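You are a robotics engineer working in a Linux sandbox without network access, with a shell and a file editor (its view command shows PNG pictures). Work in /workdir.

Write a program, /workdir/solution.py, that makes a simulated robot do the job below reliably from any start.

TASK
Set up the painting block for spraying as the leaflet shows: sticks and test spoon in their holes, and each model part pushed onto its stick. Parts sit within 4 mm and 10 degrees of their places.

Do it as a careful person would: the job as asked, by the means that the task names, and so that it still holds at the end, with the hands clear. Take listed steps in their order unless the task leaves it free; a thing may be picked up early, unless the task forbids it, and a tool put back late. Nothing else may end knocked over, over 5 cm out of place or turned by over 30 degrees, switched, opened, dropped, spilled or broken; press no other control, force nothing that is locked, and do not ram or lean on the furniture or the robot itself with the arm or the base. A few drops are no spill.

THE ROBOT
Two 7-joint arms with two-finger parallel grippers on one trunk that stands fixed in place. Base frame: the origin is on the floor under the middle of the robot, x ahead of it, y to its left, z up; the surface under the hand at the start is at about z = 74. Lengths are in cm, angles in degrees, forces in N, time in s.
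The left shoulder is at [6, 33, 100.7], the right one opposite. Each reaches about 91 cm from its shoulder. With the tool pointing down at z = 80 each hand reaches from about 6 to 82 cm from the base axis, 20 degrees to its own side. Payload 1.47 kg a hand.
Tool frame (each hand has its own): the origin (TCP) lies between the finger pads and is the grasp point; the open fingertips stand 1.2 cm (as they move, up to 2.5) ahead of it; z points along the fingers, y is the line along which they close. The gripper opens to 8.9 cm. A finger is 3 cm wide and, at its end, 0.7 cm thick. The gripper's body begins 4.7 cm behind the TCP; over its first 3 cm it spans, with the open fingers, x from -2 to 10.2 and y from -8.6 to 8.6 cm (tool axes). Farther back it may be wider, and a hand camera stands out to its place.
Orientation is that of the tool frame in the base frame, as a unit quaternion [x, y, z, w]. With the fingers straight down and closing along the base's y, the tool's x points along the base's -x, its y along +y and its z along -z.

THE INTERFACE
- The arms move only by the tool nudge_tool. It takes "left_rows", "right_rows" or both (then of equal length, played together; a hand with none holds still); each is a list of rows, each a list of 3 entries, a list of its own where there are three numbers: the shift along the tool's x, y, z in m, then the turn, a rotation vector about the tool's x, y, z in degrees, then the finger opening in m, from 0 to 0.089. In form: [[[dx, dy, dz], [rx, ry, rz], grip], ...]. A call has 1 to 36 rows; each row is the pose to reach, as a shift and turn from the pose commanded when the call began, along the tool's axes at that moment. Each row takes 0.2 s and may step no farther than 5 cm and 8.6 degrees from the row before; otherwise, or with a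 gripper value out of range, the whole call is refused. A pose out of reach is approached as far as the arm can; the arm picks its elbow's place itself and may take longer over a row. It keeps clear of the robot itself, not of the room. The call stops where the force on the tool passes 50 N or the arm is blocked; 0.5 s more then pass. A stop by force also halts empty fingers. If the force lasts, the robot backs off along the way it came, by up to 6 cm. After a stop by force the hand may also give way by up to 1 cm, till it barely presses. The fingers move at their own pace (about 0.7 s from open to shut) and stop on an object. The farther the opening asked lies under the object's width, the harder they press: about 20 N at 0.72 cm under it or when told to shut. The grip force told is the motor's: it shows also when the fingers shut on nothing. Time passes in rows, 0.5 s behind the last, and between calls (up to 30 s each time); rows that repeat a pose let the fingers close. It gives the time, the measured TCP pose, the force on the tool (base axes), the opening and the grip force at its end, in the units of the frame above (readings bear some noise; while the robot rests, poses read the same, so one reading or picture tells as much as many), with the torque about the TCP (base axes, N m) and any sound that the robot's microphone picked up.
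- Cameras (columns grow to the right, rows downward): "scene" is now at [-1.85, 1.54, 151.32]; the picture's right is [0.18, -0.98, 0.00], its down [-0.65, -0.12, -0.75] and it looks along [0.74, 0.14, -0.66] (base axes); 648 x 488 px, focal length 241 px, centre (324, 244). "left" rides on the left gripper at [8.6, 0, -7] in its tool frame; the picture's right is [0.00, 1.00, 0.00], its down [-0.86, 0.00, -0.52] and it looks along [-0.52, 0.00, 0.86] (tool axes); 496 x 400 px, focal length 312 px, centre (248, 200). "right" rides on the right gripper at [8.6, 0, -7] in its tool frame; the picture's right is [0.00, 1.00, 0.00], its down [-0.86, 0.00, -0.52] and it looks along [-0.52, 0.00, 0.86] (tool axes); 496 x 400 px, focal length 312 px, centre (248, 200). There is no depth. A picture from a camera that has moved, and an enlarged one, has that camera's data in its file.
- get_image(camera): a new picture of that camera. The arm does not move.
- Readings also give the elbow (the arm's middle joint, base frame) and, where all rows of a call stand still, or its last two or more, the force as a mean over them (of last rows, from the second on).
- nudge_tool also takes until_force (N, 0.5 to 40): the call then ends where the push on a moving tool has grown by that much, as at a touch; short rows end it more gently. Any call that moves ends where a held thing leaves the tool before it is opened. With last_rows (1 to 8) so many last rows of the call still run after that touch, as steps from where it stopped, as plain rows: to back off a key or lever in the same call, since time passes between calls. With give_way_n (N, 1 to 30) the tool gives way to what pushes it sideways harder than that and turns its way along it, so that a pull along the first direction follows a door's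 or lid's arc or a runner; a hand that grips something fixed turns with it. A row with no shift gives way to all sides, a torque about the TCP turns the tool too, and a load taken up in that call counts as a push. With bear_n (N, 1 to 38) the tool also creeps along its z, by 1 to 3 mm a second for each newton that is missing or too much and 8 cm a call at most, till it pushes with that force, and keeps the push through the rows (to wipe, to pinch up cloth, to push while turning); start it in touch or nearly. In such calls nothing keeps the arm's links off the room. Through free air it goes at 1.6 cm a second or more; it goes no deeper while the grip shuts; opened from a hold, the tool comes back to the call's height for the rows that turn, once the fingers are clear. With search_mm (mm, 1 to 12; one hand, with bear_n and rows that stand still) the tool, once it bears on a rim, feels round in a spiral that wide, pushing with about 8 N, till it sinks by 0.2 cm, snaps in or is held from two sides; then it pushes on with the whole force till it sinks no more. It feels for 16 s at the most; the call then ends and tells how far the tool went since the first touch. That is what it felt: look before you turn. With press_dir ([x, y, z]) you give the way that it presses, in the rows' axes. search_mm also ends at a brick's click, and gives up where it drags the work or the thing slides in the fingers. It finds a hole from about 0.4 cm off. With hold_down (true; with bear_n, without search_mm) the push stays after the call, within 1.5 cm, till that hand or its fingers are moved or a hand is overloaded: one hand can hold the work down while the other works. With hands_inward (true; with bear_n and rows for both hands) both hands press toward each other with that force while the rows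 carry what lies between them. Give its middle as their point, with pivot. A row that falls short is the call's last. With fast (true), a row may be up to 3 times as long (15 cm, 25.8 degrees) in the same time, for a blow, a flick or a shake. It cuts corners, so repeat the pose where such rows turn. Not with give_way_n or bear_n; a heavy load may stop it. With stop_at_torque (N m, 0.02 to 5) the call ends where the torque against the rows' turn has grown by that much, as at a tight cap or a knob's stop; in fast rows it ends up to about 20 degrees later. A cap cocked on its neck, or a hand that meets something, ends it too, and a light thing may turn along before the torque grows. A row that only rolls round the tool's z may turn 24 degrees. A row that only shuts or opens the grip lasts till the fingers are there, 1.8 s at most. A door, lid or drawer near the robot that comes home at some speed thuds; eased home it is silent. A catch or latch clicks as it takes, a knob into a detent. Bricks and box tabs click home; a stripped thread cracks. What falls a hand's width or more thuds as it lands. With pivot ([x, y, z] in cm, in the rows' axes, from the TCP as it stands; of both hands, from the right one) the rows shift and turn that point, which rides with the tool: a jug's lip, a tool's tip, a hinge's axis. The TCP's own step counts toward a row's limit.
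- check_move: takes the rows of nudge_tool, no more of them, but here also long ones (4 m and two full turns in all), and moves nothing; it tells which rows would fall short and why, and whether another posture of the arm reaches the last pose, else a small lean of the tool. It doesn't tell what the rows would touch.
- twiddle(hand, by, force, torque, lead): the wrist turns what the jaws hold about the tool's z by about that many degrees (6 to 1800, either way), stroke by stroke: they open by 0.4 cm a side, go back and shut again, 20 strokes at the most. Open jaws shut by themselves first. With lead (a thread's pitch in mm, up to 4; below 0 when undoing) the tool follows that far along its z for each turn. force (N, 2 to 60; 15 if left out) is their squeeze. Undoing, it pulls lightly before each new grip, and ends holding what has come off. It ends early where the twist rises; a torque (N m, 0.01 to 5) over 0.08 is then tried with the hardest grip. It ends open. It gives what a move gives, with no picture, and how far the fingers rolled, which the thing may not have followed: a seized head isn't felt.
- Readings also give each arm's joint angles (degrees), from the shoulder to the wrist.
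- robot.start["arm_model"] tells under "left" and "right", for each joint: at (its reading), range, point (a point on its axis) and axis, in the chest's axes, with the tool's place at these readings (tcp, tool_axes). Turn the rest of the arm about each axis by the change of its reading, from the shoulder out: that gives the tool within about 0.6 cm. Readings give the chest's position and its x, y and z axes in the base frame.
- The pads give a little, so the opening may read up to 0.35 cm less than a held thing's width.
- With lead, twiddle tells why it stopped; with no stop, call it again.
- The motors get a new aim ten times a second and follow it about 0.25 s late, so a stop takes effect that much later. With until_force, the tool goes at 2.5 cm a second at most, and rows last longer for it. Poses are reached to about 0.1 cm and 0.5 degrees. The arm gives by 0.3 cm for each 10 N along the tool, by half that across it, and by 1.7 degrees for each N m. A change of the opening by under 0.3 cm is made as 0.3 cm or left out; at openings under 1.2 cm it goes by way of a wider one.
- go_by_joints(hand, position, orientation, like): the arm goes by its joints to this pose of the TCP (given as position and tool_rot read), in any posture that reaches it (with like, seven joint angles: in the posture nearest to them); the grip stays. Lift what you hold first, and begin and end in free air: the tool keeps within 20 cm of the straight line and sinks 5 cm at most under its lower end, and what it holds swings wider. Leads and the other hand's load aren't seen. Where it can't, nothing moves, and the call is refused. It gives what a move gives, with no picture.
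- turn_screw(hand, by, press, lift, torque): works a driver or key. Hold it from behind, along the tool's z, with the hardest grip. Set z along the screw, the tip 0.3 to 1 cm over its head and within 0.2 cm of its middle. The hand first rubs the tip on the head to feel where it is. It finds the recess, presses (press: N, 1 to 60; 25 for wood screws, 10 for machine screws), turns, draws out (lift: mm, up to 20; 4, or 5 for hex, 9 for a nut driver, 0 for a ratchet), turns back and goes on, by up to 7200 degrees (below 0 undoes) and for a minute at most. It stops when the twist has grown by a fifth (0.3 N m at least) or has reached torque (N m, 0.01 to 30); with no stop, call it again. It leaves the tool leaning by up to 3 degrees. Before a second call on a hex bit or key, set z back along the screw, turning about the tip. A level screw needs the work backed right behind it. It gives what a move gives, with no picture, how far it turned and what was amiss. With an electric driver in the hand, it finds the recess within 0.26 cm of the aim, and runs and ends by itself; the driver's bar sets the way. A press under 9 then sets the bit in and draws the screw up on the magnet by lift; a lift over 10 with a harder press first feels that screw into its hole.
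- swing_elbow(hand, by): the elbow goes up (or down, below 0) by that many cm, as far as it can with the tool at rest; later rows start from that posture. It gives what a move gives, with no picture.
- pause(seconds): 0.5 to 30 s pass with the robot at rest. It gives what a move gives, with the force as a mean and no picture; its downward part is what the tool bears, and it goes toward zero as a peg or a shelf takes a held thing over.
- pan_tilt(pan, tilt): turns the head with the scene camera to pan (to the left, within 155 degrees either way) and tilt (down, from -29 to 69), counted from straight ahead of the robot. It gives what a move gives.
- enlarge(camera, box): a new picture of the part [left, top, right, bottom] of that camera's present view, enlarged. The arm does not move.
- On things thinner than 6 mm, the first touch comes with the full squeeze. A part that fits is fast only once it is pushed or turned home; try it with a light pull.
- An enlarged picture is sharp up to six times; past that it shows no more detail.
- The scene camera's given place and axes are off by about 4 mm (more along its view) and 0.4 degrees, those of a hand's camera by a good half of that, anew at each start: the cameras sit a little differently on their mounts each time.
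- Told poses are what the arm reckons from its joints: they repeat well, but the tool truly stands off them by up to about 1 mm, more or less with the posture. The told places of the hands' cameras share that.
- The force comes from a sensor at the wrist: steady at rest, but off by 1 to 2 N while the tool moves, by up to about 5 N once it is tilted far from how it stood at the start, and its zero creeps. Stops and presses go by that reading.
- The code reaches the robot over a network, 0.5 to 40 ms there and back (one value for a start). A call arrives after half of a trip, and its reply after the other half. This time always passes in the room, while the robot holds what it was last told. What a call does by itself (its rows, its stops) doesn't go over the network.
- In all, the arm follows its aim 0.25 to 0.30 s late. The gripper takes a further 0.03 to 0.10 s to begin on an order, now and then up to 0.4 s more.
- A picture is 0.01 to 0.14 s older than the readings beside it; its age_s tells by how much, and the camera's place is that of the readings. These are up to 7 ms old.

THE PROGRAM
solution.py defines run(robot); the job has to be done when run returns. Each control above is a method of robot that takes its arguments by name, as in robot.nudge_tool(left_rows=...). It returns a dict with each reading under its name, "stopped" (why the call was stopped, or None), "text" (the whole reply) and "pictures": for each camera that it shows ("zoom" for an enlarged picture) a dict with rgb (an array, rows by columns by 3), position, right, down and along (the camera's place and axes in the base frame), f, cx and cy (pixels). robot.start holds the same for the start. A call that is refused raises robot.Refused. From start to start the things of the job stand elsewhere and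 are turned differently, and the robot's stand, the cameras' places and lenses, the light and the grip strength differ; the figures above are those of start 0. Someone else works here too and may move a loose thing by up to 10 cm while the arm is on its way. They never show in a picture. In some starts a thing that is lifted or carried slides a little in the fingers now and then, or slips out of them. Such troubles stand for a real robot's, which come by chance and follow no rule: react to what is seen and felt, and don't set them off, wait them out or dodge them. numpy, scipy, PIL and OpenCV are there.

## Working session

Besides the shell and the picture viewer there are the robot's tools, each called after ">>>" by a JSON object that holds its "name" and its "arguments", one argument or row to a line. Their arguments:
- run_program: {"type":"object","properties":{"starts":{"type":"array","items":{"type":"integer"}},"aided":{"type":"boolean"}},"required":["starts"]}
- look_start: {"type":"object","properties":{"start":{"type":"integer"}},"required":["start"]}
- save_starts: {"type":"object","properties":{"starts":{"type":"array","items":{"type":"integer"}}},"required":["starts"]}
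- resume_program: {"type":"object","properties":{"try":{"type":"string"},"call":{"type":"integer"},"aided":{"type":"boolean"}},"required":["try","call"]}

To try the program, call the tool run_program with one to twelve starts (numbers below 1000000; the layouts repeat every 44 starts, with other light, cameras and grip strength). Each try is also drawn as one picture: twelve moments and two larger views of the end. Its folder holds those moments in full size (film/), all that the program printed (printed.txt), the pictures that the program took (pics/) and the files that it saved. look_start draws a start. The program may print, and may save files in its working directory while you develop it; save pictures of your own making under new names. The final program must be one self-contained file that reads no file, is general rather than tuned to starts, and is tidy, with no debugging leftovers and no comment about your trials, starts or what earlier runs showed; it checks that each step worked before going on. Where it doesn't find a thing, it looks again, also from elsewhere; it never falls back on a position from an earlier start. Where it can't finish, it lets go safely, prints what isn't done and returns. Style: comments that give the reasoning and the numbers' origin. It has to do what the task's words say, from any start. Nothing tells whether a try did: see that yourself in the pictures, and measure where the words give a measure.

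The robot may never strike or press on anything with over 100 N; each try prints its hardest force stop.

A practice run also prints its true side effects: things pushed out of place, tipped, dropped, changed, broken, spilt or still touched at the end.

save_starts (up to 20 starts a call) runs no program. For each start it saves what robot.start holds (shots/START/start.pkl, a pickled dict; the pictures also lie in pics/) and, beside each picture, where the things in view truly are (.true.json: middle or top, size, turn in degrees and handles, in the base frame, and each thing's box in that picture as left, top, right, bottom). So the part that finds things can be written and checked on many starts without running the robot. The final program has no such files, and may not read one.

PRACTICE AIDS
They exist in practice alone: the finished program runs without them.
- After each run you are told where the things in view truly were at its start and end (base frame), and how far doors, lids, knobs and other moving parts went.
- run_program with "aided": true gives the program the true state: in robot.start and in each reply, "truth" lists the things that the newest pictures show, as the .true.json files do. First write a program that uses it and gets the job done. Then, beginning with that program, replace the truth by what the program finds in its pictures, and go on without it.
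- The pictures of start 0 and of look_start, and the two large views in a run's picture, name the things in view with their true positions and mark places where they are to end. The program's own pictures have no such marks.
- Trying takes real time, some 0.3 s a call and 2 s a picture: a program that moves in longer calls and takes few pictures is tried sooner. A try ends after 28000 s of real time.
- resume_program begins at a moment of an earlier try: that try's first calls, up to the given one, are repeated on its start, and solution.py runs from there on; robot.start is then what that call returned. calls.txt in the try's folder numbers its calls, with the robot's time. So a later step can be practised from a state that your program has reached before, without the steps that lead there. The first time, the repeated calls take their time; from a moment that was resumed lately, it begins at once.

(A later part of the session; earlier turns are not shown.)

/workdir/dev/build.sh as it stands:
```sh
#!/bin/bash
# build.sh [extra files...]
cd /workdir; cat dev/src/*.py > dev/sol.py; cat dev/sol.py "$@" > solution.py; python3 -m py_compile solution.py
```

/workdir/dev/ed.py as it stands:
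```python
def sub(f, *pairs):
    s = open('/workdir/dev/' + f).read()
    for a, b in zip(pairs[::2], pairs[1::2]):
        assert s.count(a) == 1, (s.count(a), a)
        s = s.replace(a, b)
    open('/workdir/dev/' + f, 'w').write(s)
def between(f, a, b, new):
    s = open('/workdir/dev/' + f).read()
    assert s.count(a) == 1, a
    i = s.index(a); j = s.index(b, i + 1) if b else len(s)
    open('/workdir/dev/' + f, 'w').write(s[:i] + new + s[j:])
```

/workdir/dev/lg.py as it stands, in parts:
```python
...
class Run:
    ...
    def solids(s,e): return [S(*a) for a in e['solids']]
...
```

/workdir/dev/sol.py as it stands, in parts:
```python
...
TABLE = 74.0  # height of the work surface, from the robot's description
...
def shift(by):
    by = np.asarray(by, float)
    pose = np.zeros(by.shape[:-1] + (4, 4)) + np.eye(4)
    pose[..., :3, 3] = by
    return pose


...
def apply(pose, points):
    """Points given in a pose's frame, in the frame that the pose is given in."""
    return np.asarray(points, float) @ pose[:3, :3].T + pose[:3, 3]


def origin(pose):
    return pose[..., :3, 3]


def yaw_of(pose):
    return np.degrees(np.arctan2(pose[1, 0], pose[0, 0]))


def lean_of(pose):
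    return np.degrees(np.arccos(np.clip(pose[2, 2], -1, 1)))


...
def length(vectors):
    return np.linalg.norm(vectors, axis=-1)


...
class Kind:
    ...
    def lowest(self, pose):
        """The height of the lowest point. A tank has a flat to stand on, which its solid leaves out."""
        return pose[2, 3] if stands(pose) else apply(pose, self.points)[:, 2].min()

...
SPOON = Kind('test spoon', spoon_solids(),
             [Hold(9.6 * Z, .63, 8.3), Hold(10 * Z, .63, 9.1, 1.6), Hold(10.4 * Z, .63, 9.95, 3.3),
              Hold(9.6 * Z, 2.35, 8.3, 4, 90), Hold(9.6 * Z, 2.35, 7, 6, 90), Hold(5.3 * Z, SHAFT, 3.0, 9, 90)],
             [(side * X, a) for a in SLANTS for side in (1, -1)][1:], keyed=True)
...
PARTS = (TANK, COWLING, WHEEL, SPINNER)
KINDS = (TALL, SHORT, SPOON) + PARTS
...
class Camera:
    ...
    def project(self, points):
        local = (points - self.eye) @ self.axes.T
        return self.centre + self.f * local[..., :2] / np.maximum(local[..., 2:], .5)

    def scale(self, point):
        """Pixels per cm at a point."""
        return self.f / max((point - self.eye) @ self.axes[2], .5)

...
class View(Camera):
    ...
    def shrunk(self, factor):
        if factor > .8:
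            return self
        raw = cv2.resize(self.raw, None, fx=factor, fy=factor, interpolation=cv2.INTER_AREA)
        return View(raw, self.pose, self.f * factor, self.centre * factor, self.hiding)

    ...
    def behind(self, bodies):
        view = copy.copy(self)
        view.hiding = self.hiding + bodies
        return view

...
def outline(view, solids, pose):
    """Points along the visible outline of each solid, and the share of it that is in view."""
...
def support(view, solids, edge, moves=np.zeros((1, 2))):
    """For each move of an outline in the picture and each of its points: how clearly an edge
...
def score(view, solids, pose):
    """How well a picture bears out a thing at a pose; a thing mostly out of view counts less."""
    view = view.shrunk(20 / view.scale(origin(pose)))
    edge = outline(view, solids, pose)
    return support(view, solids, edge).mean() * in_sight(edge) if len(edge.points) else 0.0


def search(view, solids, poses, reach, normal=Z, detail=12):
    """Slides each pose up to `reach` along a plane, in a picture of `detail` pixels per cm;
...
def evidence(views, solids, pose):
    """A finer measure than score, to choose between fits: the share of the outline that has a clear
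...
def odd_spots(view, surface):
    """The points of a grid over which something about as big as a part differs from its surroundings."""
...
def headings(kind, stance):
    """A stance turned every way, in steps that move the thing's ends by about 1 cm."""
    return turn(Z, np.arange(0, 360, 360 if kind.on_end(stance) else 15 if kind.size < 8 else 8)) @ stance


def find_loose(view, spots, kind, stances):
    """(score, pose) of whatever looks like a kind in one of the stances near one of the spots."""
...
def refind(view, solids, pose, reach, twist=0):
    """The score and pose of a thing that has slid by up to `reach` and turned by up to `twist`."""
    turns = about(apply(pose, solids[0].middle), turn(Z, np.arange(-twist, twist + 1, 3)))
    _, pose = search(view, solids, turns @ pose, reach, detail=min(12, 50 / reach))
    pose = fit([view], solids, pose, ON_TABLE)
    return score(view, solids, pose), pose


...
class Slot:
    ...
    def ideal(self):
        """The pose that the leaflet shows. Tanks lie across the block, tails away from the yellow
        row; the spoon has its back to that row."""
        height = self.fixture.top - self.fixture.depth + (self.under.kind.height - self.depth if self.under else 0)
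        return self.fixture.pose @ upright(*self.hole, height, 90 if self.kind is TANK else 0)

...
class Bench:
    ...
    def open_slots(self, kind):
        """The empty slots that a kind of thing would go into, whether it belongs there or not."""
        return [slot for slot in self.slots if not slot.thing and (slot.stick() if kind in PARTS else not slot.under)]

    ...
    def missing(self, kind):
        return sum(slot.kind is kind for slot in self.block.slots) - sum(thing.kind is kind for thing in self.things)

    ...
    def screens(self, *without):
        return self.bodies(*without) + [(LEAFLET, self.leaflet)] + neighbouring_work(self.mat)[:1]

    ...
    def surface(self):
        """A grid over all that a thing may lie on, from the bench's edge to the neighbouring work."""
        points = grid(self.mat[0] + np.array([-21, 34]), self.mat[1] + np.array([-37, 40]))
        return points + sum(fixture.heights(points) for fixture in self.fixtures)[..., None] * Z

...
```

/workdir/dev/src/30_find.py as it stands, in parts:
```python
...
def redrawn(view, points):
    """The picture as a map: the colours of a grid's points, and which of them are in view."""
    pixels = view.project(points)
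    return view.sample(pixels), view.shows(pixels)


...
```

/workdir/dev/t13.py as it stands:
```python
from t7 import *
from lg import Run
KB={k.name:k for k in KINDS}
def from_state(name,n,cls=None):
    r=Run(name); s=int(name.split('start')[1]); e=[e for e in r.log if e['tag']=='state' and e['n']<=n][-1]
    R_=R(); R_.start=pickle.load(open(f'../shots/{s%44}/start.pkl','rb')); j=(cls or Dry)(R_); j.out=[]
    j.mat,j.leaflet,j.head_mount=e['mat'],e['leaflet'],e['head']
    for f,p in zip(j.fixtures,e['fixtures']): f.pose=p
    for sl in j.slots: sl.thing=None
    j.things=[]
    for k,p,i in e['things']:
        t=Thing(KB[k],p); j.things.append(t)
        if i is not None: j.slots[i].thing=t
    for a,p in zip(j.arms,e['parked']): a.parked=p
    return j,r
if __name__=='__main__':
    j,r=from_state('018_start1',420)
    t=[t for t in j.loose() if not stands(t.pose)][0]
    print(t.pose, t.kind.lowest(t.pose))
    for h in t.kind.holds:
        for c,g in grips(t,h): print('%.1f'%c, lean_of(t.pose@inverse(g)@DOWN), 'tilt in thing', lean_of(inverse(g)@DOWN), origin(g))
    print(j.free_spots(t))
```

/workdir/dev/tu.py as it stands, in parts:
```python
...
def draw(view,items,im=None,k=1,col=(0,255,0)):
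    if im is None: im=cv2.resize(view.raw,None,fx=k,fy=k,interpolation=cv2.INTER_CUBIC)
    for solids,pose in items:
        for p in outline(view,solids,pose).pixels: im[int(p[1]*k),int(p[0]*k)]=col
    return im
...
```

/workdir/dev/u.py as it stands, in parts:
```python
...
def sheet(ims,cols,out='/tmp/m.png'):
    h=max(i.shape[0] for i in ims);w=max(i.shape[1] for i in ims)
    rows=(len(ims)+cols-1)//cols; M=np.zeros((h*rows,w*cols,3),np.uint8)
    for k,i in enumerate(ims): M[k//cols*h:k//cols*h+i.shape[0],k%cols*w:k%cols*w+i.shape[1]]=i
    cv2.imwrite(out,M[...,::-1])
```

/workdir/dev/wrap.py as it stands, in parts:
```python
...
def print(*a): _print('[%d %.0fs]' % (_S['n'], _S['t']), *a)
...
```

```bash
cd /workdir/dev && cat tu.py | head -40; cat > t16.py <<'E'
# per-solid scores of logged examine results
from lg import *
KB={k.name:k for k in KINDS}
def piece_scores(view,solids,pose):
    view=view.shrunk(20/view.scale(origin(pose))); e=outline(view,solids,pose)
    if not len(e.points): return [np.nan]*len(solids)
    s=support(view,solids,e)[0]
    return [s[e.piece==i].mean() if (e.piece==i).sum()>3 else np.nan for i in range(len(solids))]
for name in sys.argv[1:]:
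    r=Run(name)
    for e in r.fits:
        if e['who']=='fallen' and e['n']<800:
            k=KB[e['kind']]; vs=[r.view(d) for d in e['views']]
            ps=np.array([piece_scores(v,k.solids,e['out']) for v in vs])
            print(name[4:],e['n'],k.name,np.round(origin(e['out']),1),'lean %.0f low %.2f'%(lean_of(e['out']),k.lowest(e['out'])-TABLE),'med %.2f'%np.median([score(v,k.solids,e['out']) for v in vs]),'bulk',np.round([score(v,k.solids[:1],e['out']) for v in vs],2),'ev %.2f'%evidence(vs,k.solids,e['out']))
E
OMP_NUM_THREADS=1 python3 t16.py 019_start0 019_start13 019_start3 019_start5
```

```text
from sol import *
from u import load, sheet
import pickle,time,sys,glob
def draw(view,items,im=None,k=1,col=(0,255,0)):
    if im is None: im=cv2.resize(view.raw,None,fx=k,fy=k,interpolation=cv2.INTER_CUBIC)
    for solids,pose in items:
        for p in outline(view,solids,pose).pixels: im[int(p[1]*k),int(p[0]*k)]=col
    return im
KN={'primed drop tank':TANK,'round cowling':COWLING,'model wheel':WHEEL,'model spinner':SPINNER,'tall painting stick':TALL,'short painting stick':SHORT}
start0 55 tall stick [70.6 36.7 74.6] lean 90 low -0.01 med 0.83 bulk [0.92 0.81 0.82] ev 0.53
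start0 81 tall stick [49.2 34.2 74.6] lean 90 low -0.08 med 0.83 bulk [0.84 0.83 0.83] ev 0.52
start0 222 drop tank [53.4  6.  74.3] lean 39 low -0.07 med 0.64 bulk [0.7  0.7  0.81] ev 0.40
start0 246 drop tank [49.8  1.3 74.1] lean 30 low -0.12 med 0.72 bulk [0.81 0.74 0.82] ev 0.43
start0 271 drop tank [49.8  1.2 75.7] lean 126 low -0.12 med 0.69 bulk [0.76 0.56 0.81] ev 0.39
start0 297 drop tank [56.2 -0.  74.7] lean 65 low -0.08 med 0.78 bulk [0.78 0.55 0.79] ev 0.47
start0 321 drop tank [49.8  0.5 73.9] lean 0 low -0.12 med 0.75 bulk [0.81 0.69 0.74] ev 0.45
start0 424 cowling [68.3 11.5 77.5] lean 0 low 3.53 med 0.80 bulk [0.77 0.59 0.8 ] ev 0.39
start0 476 short stick [55.7 42.3 74.5] lean 0 low 0.48 med 0.66 bulk [0.77 0.82 0.86] ev 0.11
start0 483 short stick [55.4 46.6 74.5] lean 0 low 0.46 med 0.60 bulk [0.74 0.85 0.8 ] ev 0.10
start0 494 short stick [70.9 18.4 78.2] lean 91 low 3.50 med 0.75 bulk [0.89 0.81 0.85] ev 0.29
start0 503 short stick [70.9 18.4 78.2] lean 90 low 3.50 med 0.74 bulk [0.84 0.76 0.83] ev 0.33
start0 513 short stick [55.4 46.6 74.5] lean 0 low 0.49 med 0.59 bulk [0.58 0.86 0.76] ev 0.06
start0 520 short stick [55.7 42.4 74.5] lean 0 low 0.50 med 0.67 bulk [0.67 0.81 0.85] ev 0.10
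start0 529 short stick [43.6 51.9 73.8] lean 90 low -0.85 med 0.44 bulk [0. 0. 0.] ev 0.06
start0 536 short stick [45.5 51.9 73.8] lean 90 low -0.82 med 0.41 bulk [0. 0. 0.] ev 0.05
start0 547 short stick [42.  51.9 73.9] lean 90 low -0.77 med 0.46 bulk [0. 0. 0.] ev 0.06
start0 611 short stick [55.4 46.6 74.5] lean 0 low 0.49 med 0.57 bulk [0.71 0.86 0.77] ev 0.10
start0 619 short stick [55.7 42.3 74.5] lean 0 low 0.49 med 0.65 bulk [0.83 0.83 0.83] ev 0.11
start0 628 short stick [71.  18.4 78.2] lean 91 low 3.50 med 0.76 bulk [0.89 0.81 0.83] ev 0.40
start0 637 short stick [60.8 51.9 73.8] lean 90 low -0.84 med 0.47 bulk [0. 0. 0.] ev 0.09
start0 717 short stick [55.7 42.3 74.5] lean 0 low 0.48 med 0.66 bulk [0.68 0.86 0.87] ev 0.11
start0 725 short stick [55.4 46.6 74.5] lean 0 low 0.48 med 0.61 bulk [0.65 0.86 0.8 ] ev 0.10
start0 734 short stick [71.  18.4 78.2] lean 91 low 3.51 med 0.76 bulk [0.89 0.8  0.82] ev 0.43
start0 741 short stick [71.  18.4 78.2] lean 90 low 3.48 med 0.74 bulk [0.84 0.85 0.81] ev 0.39
start0 750 short stick [55.4 46.6 74.5] lean 0 low 0.50 med 0.55 bulk [0.77 0.86 0.83] ev 0.08
start0 759 short stick [72.2 51.9 73.7] lean 90 low -0.92 med 0.45 bulk [0.01 0.   0.  ] ev 0.06
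start0 768 short stick [43.4 51.9 73.9] lean 90 low -0.79 med 0.40 bulk [0. 0. 0.] ev 0.04
start0 777 short stick [65.4 51.9 73.8] lean 90 low -0.85 med 0.46 bulk [0. 0. 0.] ev 0.05
start13 75 tall stick [64.3 35.  77.3] lean 90 low 2.58 med 0.80 bulk [0.84 0.72 0.86] ev 0.33
start13 176 tall stick [42.3 19.4 74.7] lean 90 low 0.03 med 0.58 bulk [0.89 0.76 0.81] ev 0.31
start13 199 tall stick [49.5 15.3 74.7] lean 90 low 0.01 med 0.83 bulk [0.91 0.88 0.81] ev 0.45
start13 355 cowling [61.2  4.5 77.6] lean 0 low 3.58 med 0.78 bulk [0.79 0.74 0.7 ] ev 0.35
start13 425 test spoon [ 66.8 -25.   75.7] lean 65 low 1.54 med 0.27 bulk [0. 0. 0.] ev -0.02
start13 435 test spoon [80.6 10.3 72.8] lean 80 low -1.41 med 0.43 bulk [0.21 0.37 0.54] ev -0.03
start13 447 test spoon [79.9 41.7 73.9] lean 89 low -0.55 med 0.59 bulk [0.24 0.1  0.26] ev 0.05
start13 478 short stick [61.9 20.9 74.7] lean 0 low 0.65 med 0.57 bulk [0.63 0.62 0.57] ev 0.15
start13 582 wheel [50.   9.  74.1] lean 0 low 0.07 med 0.76 bulk [0.48 0.75 0.69] ev 0.39
start13 634 spinner [45.4 -3.5 74. ] lean 0 low 0.02 med 0.69 bulk [0.83 0.62 0.69] ev 0.27
start3 221 cowling [56.7  8.6 75.9] lean 88 low -0.00 med 0.70 bulk [0.78 0.78 0.69] ev 0.33
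start3 282 drop tank [61.2 14.1 78.7] lean 89 low 3.58 med 0.51 bulk [0.56 0.55 0.67] ev 0.29
start3 308 drop tank [49.6 -0.1 74. ] lean 0 low -0.02 med 0.78 bulk [0.81 0.79 0.78] ev 0.48
start3 331 drop tank [51.8  7.9 74. ] lean 0 low -0.05 med 0.80 bulk [0.8  0.82 0.81] ev 0.53
start3 476 short stick [50.8 31.9 74.6] lean 90 low -0.04 med 0.78 bulk [0.92 0.82 0.82] ev 0.50
start3 609 wheel [54.6 28.6 74. ] lean 0 low -0.02 med 0.57 bulk [0.21 0.36 0.46] ev 0.32
start3 693 spinner [60.6 10.1 81.8] lean 0 low 7.79 med 0.68 bulk [0.68 0.57 0.8 ] ev 0.26
start5 152 drop tank [64.1 -0.1 73.8] lean 0 low -0.15 med 0.79 bulk [0.63 0.79 0.8 ] ev 0.27
start5 177 drop tank [85.3 -4.4 75.5] lean 106 low 0.02 med 0.65 bulk [0.78 0.39 0.78] ev 0.15
start5 203 drop tank [61.6 17.4 74.3] lean 31 low 0.03 med 0.73 bulk [0.82 0.8  0.79] ev 0.35
start5 226 drop tank [61.6 16.8 74.4] lean 42 low -0.02 med 0.71 bulk [0.82 0.8  0.76] ev 0.41
start5 250 drop tank [61.2 16.4 75.9] lean 124 low 0.09 med 0.65 bulk [0.72 0.8  0.57] ev 0.31
start5 279 drop tank [72.5 -4.2 74. ] lean 0 low -0.04 med 0.76 bulk [0.76 0.8  0.65] ev 0.26
start5 328 cowling [61.5 26.5 74.1] lean 0 low 0.09 med 0.73 bulk [0.75 0.63 0.62] ev 0.21
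start5 433 test spoon [67.8 21.6 74.4] lean 90 low 0.14 med 0.86 bulk [0.83 0.83 0.82] ev 0.57
start5 479 short stick [56.1 37.9 72.5] lean 0 low -1.52 med 0.46 bulk [0.86 0.06 0.  ] ev 0.08
start5 573 short stick [71.5 29.7 74.8] lean 0 low 0.83 med 0.73 bulk [0.78 0.81 0.75] ev 0.28
start5 582 short stick [71.6 29.6 74.1] lean 0 low 0.07 med 0.44 bulk [0.72 0.43 0.61] ev 0.01
start5 589 short stick [71.9 24.  73.8] lean 0 low -0.15 med 0.22 bulk [0.08 0.49 0.37] ev 0.02
start5 600 short stick [82.8 51.7 74. ] lean 90 low -0.63 med 0.45 bulk [0. 0. 0.] ev 0.06
```

```bash
cd /workdir/runs/019_start13 && ls; grep -n "^\[4[0-4][0-9] \|^\[39[0-9] " printed.txt | cut -c1-420; cd /workdir/dev; cat > lp.py <<'E'
# show raw pictures taken at given calls
from lg import *
ims=[]
for a in sys.argv[1:]:
    if '_' in a: r=Run(a)
    else:
        lo,hi=(map(int,a.split('-')) if '-' in a else (int(a),int(a)))
        for e in r.log:
            if e['tag']=='pic' and lo<=e['n']<=hi:
                im=cv2.resize(r.view(e['view']).raw,(648,488)); cv2.putText(im,'%d'%e['n'],(4,20),0,.7,(0,255,255),2); ims.append(im)
sheet(ims,3)
E
python3 lp.py 019_start13 404-419
```

```text
calls.txt
film
film.png
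log.pkl
pics
printed.txt
solution.py
155:[391 824s]   locate tall stick True 0.77 err [0.11 0.06 0.07] tilt 0.4/0 off [-0.02  0.07  0.  ]  miss 0.19
156:[392 824s]   grip 0.75 w 3.8 d [ 0.01 -0.04 -0.08] [ 0.15 -0.17 -0.61] err [  0.51 -11.98   2.5 ] tilt 0.3/1
157:[394 834s]   touch True left [ 0.04 -0.04  0.88] F [-0.6  0.7  1.3] load z 85.88
158:[395 834s]   touch False left [-0.1  -0.02 -0.02] F [-0.6  0.5  0.5] load z 85.86
159:[399 838s]   locate cowling True 0.77 err [  0.47 -11.72   0.04] tilt 0.9/1 off [-0.16  0.08 -0.  ]  miss 0.44
160:[399 838s] PICK test spoon [57.3  31.78 74.62] lean 0 left cost 1.3 tilt -5 w 0.6 -> ('block', 'test spoon 1') cpu 337
161:[401 841s]   fixture 0.77 stand [57.37 31.81 74.02] -87.63
162:[402 841s]   locate test spoon True 0.60 
163:[405 844s]   locate test spoon True 0.63 
164:[408 851s] INJECT DROP test spoon [57.59 31.25 97.  ]
165:[410 854s] Trouble: the test spoon has left the fingers.
166:[414 861s]   locate wheel True 0.84 err [ 0.14 -0.06  0.05] tilt 0.0/0
167:[414 861s]   locate wheel True 0.82 err [0.01 0.03 0.05] tilt 0.0/0
168:[414 861s]   locate spinner True 0.71 err [ 0.09 -0.02 -0.  ] tilt 0.0/0
169:[414 861s]   locate spinner True 0.66 err [ 0.1  -0.01 -0.  ] tilt 0.0/0
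170:[414 861s] survey [('wheel', 48.1, 10.0, 0), ('wheel', 74.0, -19.4, 0), ('spinn', 45.1, -3.0, 0), ('spinn', 62.9, -5.6, 0)]
171:[414 861s] TRUE [('block', 65.2, 10.9, 75.8, 0), ('wheel', 48.0, 10.1, 74.7, 0), ('spinn', 62.8, -5.6, 75.4, 0), ('wheel', 74.0, -19.4, 74.7, 0), ('spinn', 45.0, -3.0, 75.4, 0)]
172:[414 861s] SEEK test spoon
173:[425 910s] EXAMINE test spoon [ 74.54 -25.72  83.56] -> [ 66.81 -24.98  75.66] ['0.27', '0.30', '0.26'] 
174:[435 965s] EXAMINE test spoon [78.95  0.53 74.34] -> [80.58 10.31 72.82] ['0.29', '0.43', '0.48'] 
175:[447 1049s] EXAMINE test spoon [66.53 41.65 74.31] -> [79.9  41.68 73.87] ['0.59', '0.49', '0.59'] 
176:[447 1049s] PICK short stick [53.29 27.4  74.63] lean 0 left cost 1.8 tilt -10 w 0.6 -> ('block', 'short stick 1') cpu 809
177:[449 1083s]   fixture 0.81 stand [57.25 31.76 74.01] -87.61
```

View /tmp/m.png

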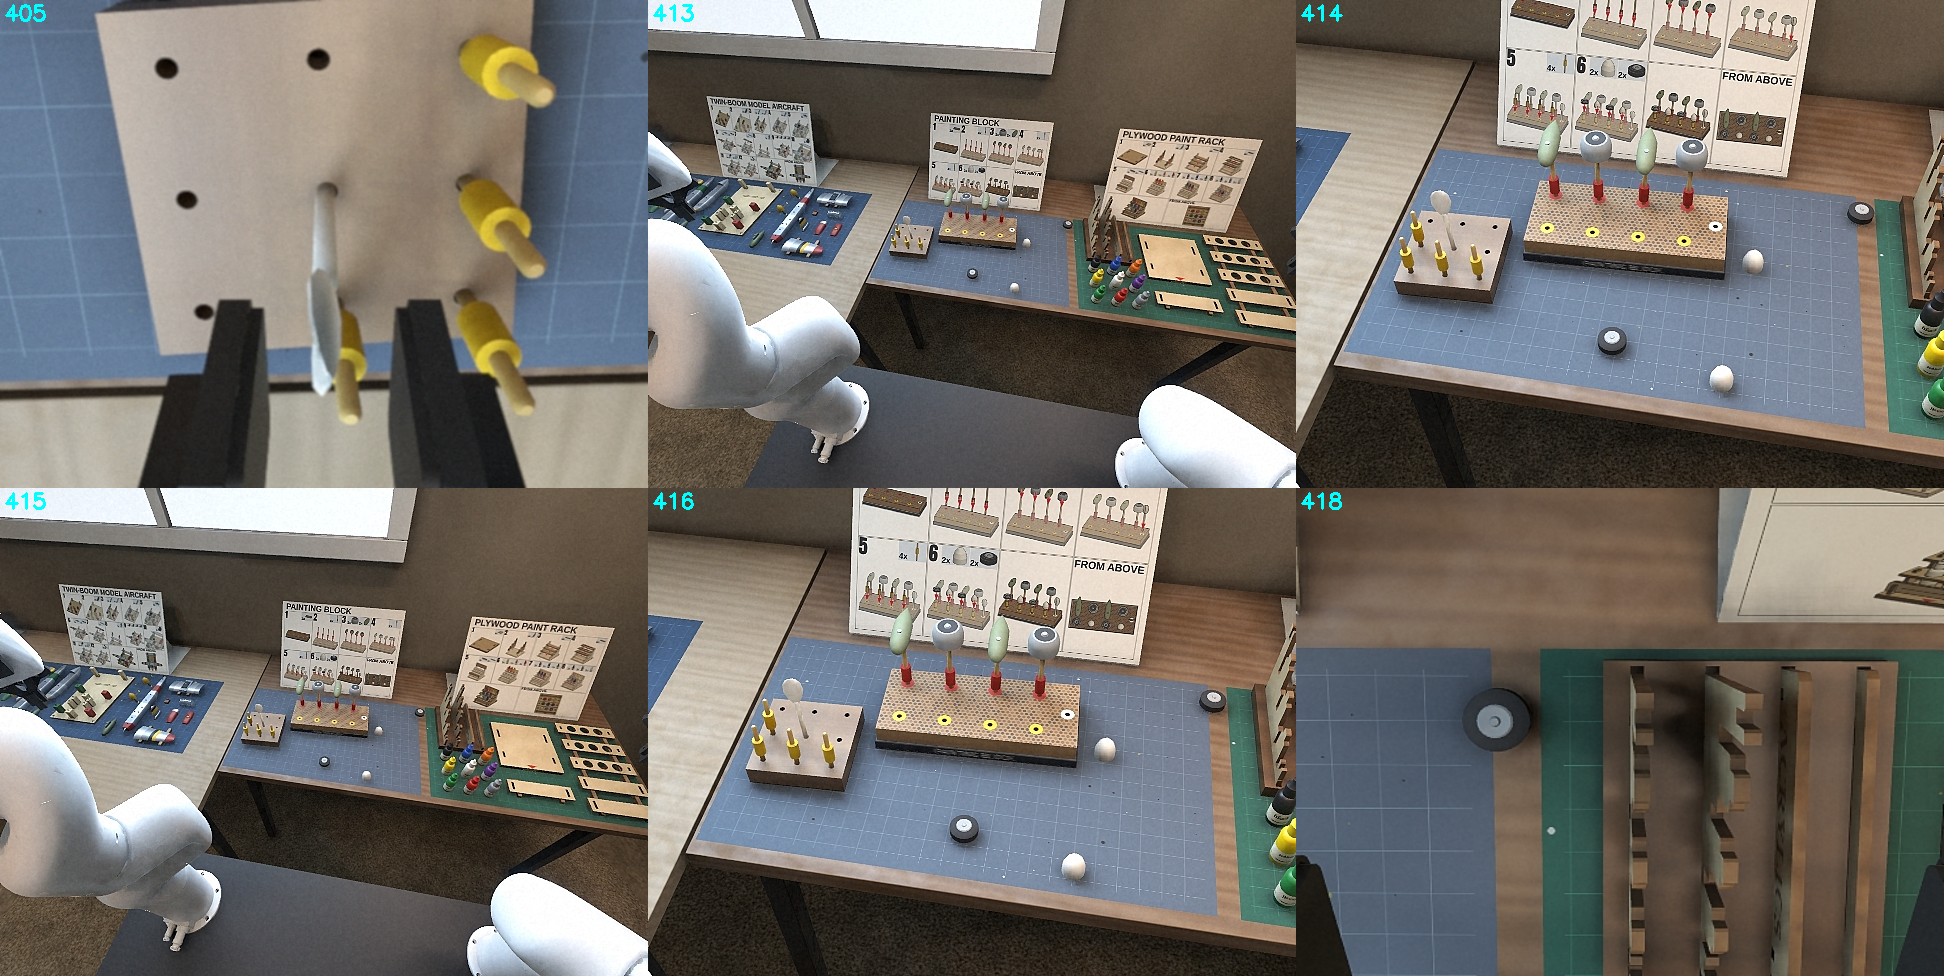

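```bash
cd /workdir/dev && cat > t17.py <<'E'
from t13 import *
j,r=from_state('019_start13',414)
v=r.view([e for e in r.log if e['tag']=='pic' and e['n']==416][0]['view']).behind(j.screens())
k=SPOON
for s in j.open_slots(k):
    p=origin(s.ideal())
    rough,pose=search(v,k.solids,shift(p)@headings(k,k.stances[0]),2,detail=8)
    val,pose2=refind(v,k.solids,pose,1,9)
    print(s.fixture.name,s,np.round(p,1),'%.2f'%rough,np.round(origin(pose),1),'%.2f'%val,np.round(origin(pose2),1),yaw_of(pose2))
    if s.kind is SPOON and s.fixture is j.stand:
        im=draw(v,[(k.solids,pose)],k=4,col=(255,0,255)); im=draw(v,[(k.solids,pose2)],im,k=4); c=(v.project(p+5*Z)*4).astype(int)
        cv2.imwrite('/tmp/m.png',im[c[1]-300:c[1]+300,c[0]-300:c[0]+300,::-1])
E
OMP_NUM_THREADS=1 python3 t17.py
```

```text
stand tall stick 1 [57.5 27.6 74.6] 0.39 [55.1 24.7 74.6] 0.37 [55.  24.  74.6] -82.37405484780325
stand tall stick 2 [61.7 27.8 74.6] 0.32 [59.1 24.8 74.6] 0.29 [59.2 24.9 74.6] -21.959805573672273
stand tall stick 3 [61.5 31.9 74.6] 0.53 [58.3 32.5 74.6] 0.57 [58.1 32.4 74.6] 104.45026042121238
stand tall stick 4 [61.3 36.1 74.6] 0.36 [58.3 35.6 74.6] 0.42 [57.3 35.4 74.6] -1.5951303838471325
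stand test spoon 1 [57.3 31.8 74.6] 0.57 [57.9 32.2 74.6] 0.59 [57.8 32.3 74.6] -68.8549853971737
block test spoon 1 [65.6 -0.4 74.8] 0.49 [62.8 -1.7 74.8] 0.50 [61.8 -1.7 74.8] -168.98825496509718
block short stick 1 [61.8 20.7 74.8] 0.42 [64.9 19.4 74.8] 0.38 [65.5 19.5 74.8] 35.29431566801135
block short stick 2 [62.  14.9 74.8] 0.43 [64.7 15.7 74.8] 0.40 [65.5 15.8 74.8] -40.46558991122711
block short stick 3 [62.3  9.1 74.8] 0.41 [64.5  8.  74.8] 0.38 [64.7  7.9 74.8] 22.547267237052854
block short stick 4 [62.5  3.3 74.8] 0.40 [65.   2.4 74.8] 0.38 [64.6  2.4 74.8] -130.9852776930389
```

View /tmp/m.png

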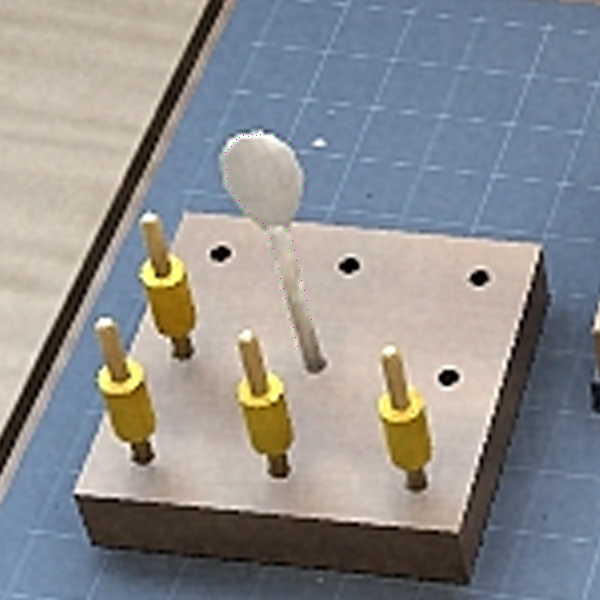

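```bash
cd /workdir/dev && grep -h -n "SEEK" ../runs/019_start{13,3,5}/printed.txt | head -50; grep -h -n "SEEK" ../runs/019_start0/printed.txt | head -8; cat > t18.py <<'E'
# rank guesses in logged overviews
from t13 import *
import re
for name in sys.argv[1:]:
    txt=open(f'../runs/{name}/printed.txt').read()
    for n,kn in re.findall(r'\[(\d+) \d+s\] SEEK (.*)',txt):
        n=int(n)
        if n>(480 if name.endswith('t0') else 720): continue
        j,r=from_state(name,n); k=KB[kn]
        if not j.missing(k): continue
        e=[e for e in r.log if e['tag']=='pic' and e['n']>n][1]
        if e['view']['pose'][2,3]<140: continue
        v=r.view(e['view']).behind(j.screens()); t0=time.time()
        spots=odd_spots(v,j.surface()); holes=[origin(s.ideal()) for s in j.open_slots(k)]
        found=find_loose(v,spots,k,k.flat_stances[k not in PARTS:])+find_loose(v,holes,k,k.stances[:1])
        found.sort(key=lambda f:-f[0]); out=[]
        for val,p in found:
            b=apply(p,k.solids[0].middle)
            if all(length(b-o)>3 for o in out) and val>.42:
                out.append(b)
                if len(out)<7: print('   ',np.round(b,1),'lean %.0f all %.2f bulk %.2f ev %.2f'%(lean_of(p),val,score(v,k.solids[:1],p),evidence([v],k.solids,p)))
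        ex=[f for f in r.fits if f['who']=='fallen' and f['n']>n][:1]
        print(name,n,kn,'first examined',np.round(apply(ex[0]['out'],k.solids[0].middle),1) if ex else None,'t %.0f'%(time.time()-t0),len(spots),flush=True)
E
(OMP_NUM_THREADS=1 python3 t18.py 019_start13 019_start0 > /tmp/a.txt &  OMP_NUM_THREADS=1 python3 t18.py 019_start3 019_start5 > /tmp/b.txt; wait); cat /tmp/a.txt /tmp/b.txt
```

```text
28:[65 151s] SEEK tall stick
141:[345 716s] SEEK cowling
172:[414 861s] SEEK test spoon
191:[467 1105s] SEEK short stick
238:[572 1326s] SEEK wheel
261:[624 1441s] SEEK spinner
92:[211 353s] SEEK cowling
122:[272 507s] SEEK drop tank
141:[319 688s] SEEK drop tank
208:[463 997s] SEEK short stick
273:[598 1285s] SEEK wheel
309:[683 1464s] SEEK spinner
62:[140 253s] SEEK drop tank
79:[166 346s] SEEK drop tank
129:[317 767s] SEEK cowling
177:[421 965s] SEEK test spoon
200:[469 1118s] SEEK short stick
246:[563 1321s] SEEK short stick
22:[44 111s] SEEK tall stick
93:[211 461s] SEEK drop tank
164:[414 933s] SEEK cowling
191:[466 1062s] SEEK short stick
302:[602 1809s] SEEK short stick
433:[707 2270s] SEEK short stick
573:[864 3038s] SEEK short stick
638:[1083 3985s] SEEK short stick
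Still running in the background as job /tmp/bash_jobs.1000/d56bbaa0e530 (pid 5145).
```

```bash
cat /tmp/bash_jobs.1000/d56bbaa0e530/rc 2>/dev/null; cat /tmp/a.txt /tmp/b.txt
```

```text
0
    [60.2 32.2 77.2] lean 90 all 0.72 bulk 0.68 ev 0.21
    [62.2 41.3 74.7] lean 90 all 0.51 bulk 0.00 ev 0.29
    [56.5 41.3 74.6] lean 90 all 0.51 bulk 0.00 ev 0.32
    [54.3 39.9 77.2] lean 90 all 0.51 bulk 0.00 ev 0.29
    [60.3 39.9 77.3] lean 90 all 0.50 bulk 0.00 ev 0.30
    [79.   5.2 74.7] lean 90 all 0.48 bulk 0.00 ev 0.21
019_start13 65 tall stick first examined [60.3 32.3 77.2] t 56 120
    [61.2  4.6 78.7] lean 0 all 0.78 bulk 0.72 ev 0.61
    [46.9  9.7 75.9] lean 90 all 0.59 bulk 0.59 ev 0.09
    [ 72.2 -19.   75.9] lean 90 all 0.53 bulk 0.53 ev 0.15
    [64.9  0.  79.5] lean 90 all 0.50 bulk 0.36 ev 0.34
    [52.  37.2 78.5] lean 90 all 0.48 bulk 0.49 ev 0.14
    [60.7 21.2 79.5] lean 90 all 0.47 bulk 0.37 ev 0.26
019_start13 345 cowling first examined [61.2  4.5 78.7] t 31 120
    [79.   0.5 74.3] lean 90 all 0.68 bulk 0.64 ev 0.25
    [56.9  7.5 77.9] lean 90 all 0.67 bulk 0.60 ev 0.25
    [78.9 21.1 74.3] lean 90 all 0.66 bulk 0.64 ev 0.14
    [78.9  6.9 74.3] lean 90 all 0.65 bulk 0.60 ev 0.19
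    [62.  40.5 74.3] lean 90 all 0.65 bulk 0.44 ev 0.23
    [78.9 13.2 74.3] lean 90 all 0.64 bulk 0.65 ev 0.14
019_start13 414 test spoon first examined [ 75.2 -27.2  79.7] t 113 120
    [61.9 20.8 79.6] lean 0 all 0.66 bulk 0.69 ev 0.39
    [66.6 41.3 74.6] lean 90 all 0.42 bulk 0.00 ev 0.26
019_start13 467 short stick first examined [61.9 20.9 79.5] t 48 120
    [50.   9.  74.7] lean 0 all 0.84 bulk 0.81 ev 0.68
    [ 73.  -19.1  75.7] lean 90 all 0.59 bulk 0.77 ev 0.32
    [60.2 -0.6 75.7] lean 90 all 0.47 bulk 0.63 ev 0.15
    [ 74.9 -25.4  75.7] lean 90 all 0.47 bulk 0.46 ev 0.15
    [64.8 -0.2 79.3] lean 90 all 0.43 bulk 0.15 ev 0.19
    [50.3 35.1 75.7] lean 90 all 0.42 bulk 0.51 ev 0.06
019_start13 572 wheel first examined [50.   9.  74.8] t 24 120
    [45.5 -3.5 75.4] lean 0 all 0.70 bulk 0.70 ev 0.55
    [65.8 36.3 75.3] lean 90 all 0.68 bulk 0.68 ev 0.38
    [80.6  7.7 75.3] lean 90 all 0.62 bulk 0.62 ev 0.34
    [80.6 30.9 75.3] lean 90 all 0.60 bulk 0.60 ev 0.22
    [80.3 21.8 75.3] lean 90 all 0.51 bulk 0.51 ev 0.18
    [80.7 -8.1 75.3] lean 90 all 0.48 bulk 0.48 ev 0.20
019_start13 624 spinner first examined [45.4 -3.5 75.4] t 21 120
    [71.6 32.1 74.6] lean 90 all 0.79 bulk 0.82 ev 0.38
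    [68.1 30.5 78.2] lean 90 all 0.65 bulk 0.70 ev 0.18
    [71.2 28.9 74.6] lean 90 all 0.50 bulk 0.00 ev 0.04
    [60.4 51.4 74.6] lean 90 all 0.49 bulk 0.00 ev 0.22
    [57.9 49.7 77.2] lean 90 all 0.47 bulk 0.00 ev 0.19
    [73.9 10.4 78.3] lean 90 all 0.47 bulk 0.00 ev 0.19
019_start0 44 tall stick first examined [71.5 32.  74.6] t 61 120
    [52.8  6.5 75.2] lean 90 all 0.67 bulk 0.76 ev 0.37
019_start0 211 drop tank first examined [52.8  6.4 75.1] t 97 120
    [67.3 11.8 79.5] lean 90 all 0.71 bulk 0.71 ev 0.25
    [46.3 11.5 75.9] lean 90 all 0.57 bulk 0.61 ev 0.14
    [62.4 37.4 78. ] lean 180 all 0.52 bulk 0.39 ev 0.13
    [77.7 41.1 75.9] lean 90 all 0.52 bulk 0.68 ev 0.14
    [54.  -9.2 75.9] lean 90 all 0.52 bulk 0.54 ev 0.17
    [48.9 -9.7 75.9] lean 90 all 0.49 bulk 0.53 ev 0.08
019_start0 414 cowling first examined [68.3 11.5 78.7] t 36 120
    [67.9 14.7 78.2] lean 90 all 0.71 bulk 0.71 ev 0.23
    [58.  49.7 77.2] lean 90 all 0.46 bulk 0.00 ev 0.20
    [77.9  6.2 74.7] lean 90 all 0.43 bulk 0.00 ev 0.14
019_start0 466 short stick first examined [55.7 42.3 79.3] t 65 120
    [55.7  8.2 75.9] lean 90 all 0.77 bulk 0.72 ev 0.54
    [51.2 16.3 75.9] lean 90 all 0.62 bulk 0.66 ev 0.21
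    [44.2 17.5 75.9] lean 90 all 0.61 bulk 0.62 ev 0.10
    [79.8 34.  75.9] lean 90 all 0.60 bulk 0.60 ev 0.18
    [59.8  6.1 79.5] lean 90 all 0.51 bulk 0.51 ev 0.25
    [ 75.2 -11.8  75.9] lean 90 all 0.51 bulk 0.54 ev 0.18
019_start3 211 cowling first examined [55.6  8.2 75.9] t 32 120
    [60.4 14.8 78.8] lean 90 all 0.60 bulk 0.67 ev 0.42
019_start3 272 drop tank first examined [60.4 14.8 78.7] t 89 120
    [51.8  7.9 75.1] lean 0 all 0.79 bulk 0.79 ev 0.53
019_start3 319 drop tank first examined [51.8  7.9 75. ] t 85 120
    [50.8 27.2 74.6] lean 90 all 0.78 bulk 0.81 ev 0.37
019_start3 463 short stick first examined [50.7 27.1 74.6] t 46 120
    [54.7 28.6 74.7] lean 0 all 0.62 bulk 0.43 ev 0.45
    [50.7 16.2 75.7] lean 90 all 0.49 bulk 0.49 ev 0.14
    [52.9 41.4 75.7] lean 90 all 0.44 bulk 0.56 ev 0.04
    [57.6 28.5 75.7] lean 90 all 0.43 bulk 0.43 ev 0.09
    [ 74.7 -20.3  75.7] lean 90 all 0.42 bulk 0.57 ev 0.12
019_start3 598 wheel first examined [54.6 28.6 74.7] t 23 120
    [60.6 10.1 83.2] lean 0 all 0.73 bulk 0.73 ev 0.59
    [80.  34.6 75.3] lean 90 all 0.70 bulk 0.70 ev 0.20
    [64.7 10.7 79. ] lean 0 all 0.67 bulk 0.67 ev 0.34
    [80.4 29.2 75.3] lean 90 all 0.62 bulk 0.62 ev 0.20
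    [80.6 -5.3 75.3] lean 90 all 0.47 bulk 0.47 ev 0.13
    [58.4  6.4 78.9] lean 90 all 0.46 bulk 0.46 ev 0.21
019_start3 683 spinner first examined [60.6 10.1 83.2] t 21 120
    [64.3 -0.1 75.1] lean 0 all 0.80 bulk 0.81 ev 0.53
019_start5 140 drop tank first examined [64.2 -0.1 74.9] t 97 120
    [85.9 -5.4 75.1] lean 0 all 0.71 bulk 0.79 ev 0.42
019_start5 166 drop tank first examined [85.3 -5.4 75.2] t 94 120
    [61.6 26.6 75.2] lean 0 all 0.73 bulk 0.66 ev 0.53
    [60.9 10.  75.9] lean 90 all 0.60 bulk 0.65 ev 0.11
    [51.6  6.5 75.9] lean 90 all 0.56 bulk 0.54 ev 0.05
    [70.6 29.8 79.5] lean 90 all 0.53 bulk 0.40 ev 0.29
    [89.  38.9 75.9] lean 90 all 0.52 bulk 0.62 ev 0.17
    [82.7 21.3 75.9] lean 90 all 0.51 bulk 0.48 ev 0.14
019_start5 317 cowling first examined [61.5 26.5 75.2] t 45 120
    [68.  12.1 74.3] lean 90 all 0.81 bulk 0.75 ev 0.26
    [69.9  9.7 74.3] lean 90 all 0.66 bulk 0.59 ev 0.20
    [86.5 10.  74.3] lean 90 all 0.66 bulk 0.58 ev 0.29
    [82.3  9.7 77.9] lean 90 all 0.65 bulk 0.66 ev 0.26
    [86.6 16.4 74.3] lean 90 all 0.65 bulk 0.57 ev 0.21
    [51.8 50.9 74.3] lean 90 all 0.64 bulk 0.47 ev 0.21
019_start5 421 test spoon first examined [67.7 12.1 74.4] t 125 120
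019_start5 469 short stick first examined [56.1 37.9 77.3] t 48 120
019_start5 563 short stick first examined [71.5 29.7 79.6] t 49 120
```

```bash
cd /workdir/dev && python3 - <<'E'
from ed import *
between('src/30_find.py','def odd_spots(','    odd = cv2.Gauss','''def odd_spots(view, surface, earlier=None):
    """The points of a grid over which something about as big as a part differs from an earlier
    picture or, without one, from its surroundings."""
    rgb, shown = redrawn(view, surface + Z)
    ground = redrawn(earlier, surface + Z)[0] if earlier else np.float32(cv2.medianBlur(rgb.astype(np.uint8), 45))
''')
E
./build.sh; cat > t19.py <<'E'
# change spots in logged head overviews
from t13 import *
import re
ims=[]
for name,ns in (('019_start13',(65,414,624)),('019_start3',(211,272,598)),('019_start5',(166,421,563))):
    for n in ns:
        j,r=from_state(name,n)
        n0=[e for e in r.log if e['tag']=='state'][0]['n']
        first=r.view([e for e in r.log if e['tag']=='pic' and e['n']<=n0][-1]['view'])
        e=[e for e in r.log if e['tag']=='pic' and e['n']>n][1]
        v=r.view(e['view']).behind(j.screens())
        spots=odd_spots(v,j.surface(),first); im=v.raw.copy()
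        for p in spots: cv2.circle(im,tuple(int(a) for a in v.project(p+Z)),4,(255,0,255),1)
        print(name,n,len(spots),np.abs(v.pose-first.pose).max(),v.f,first.f); ims.append(im)
sheet(ims,3)
E
OMP_NUM_THREADS=1 python3 t19.py
```

```text
019_start13 65 13 0.0 774.5 774.5
019_start13 414 57 9.999996164666847e-05 774.5 774.5
019_start13 624 81 0.0 774.5 774.5
019_start3 211 54 0.0 776.4 776.4
019_start3 272 69 0.0 776.4 776.4
019_start3 598 102 0.0 776.4 776.4
019_start5 166 46 0.0 836.6 836.6
019_start5 421 61 0.0 836.6 836.6
019_start5 563 81 0.0 836.6 836.6
```

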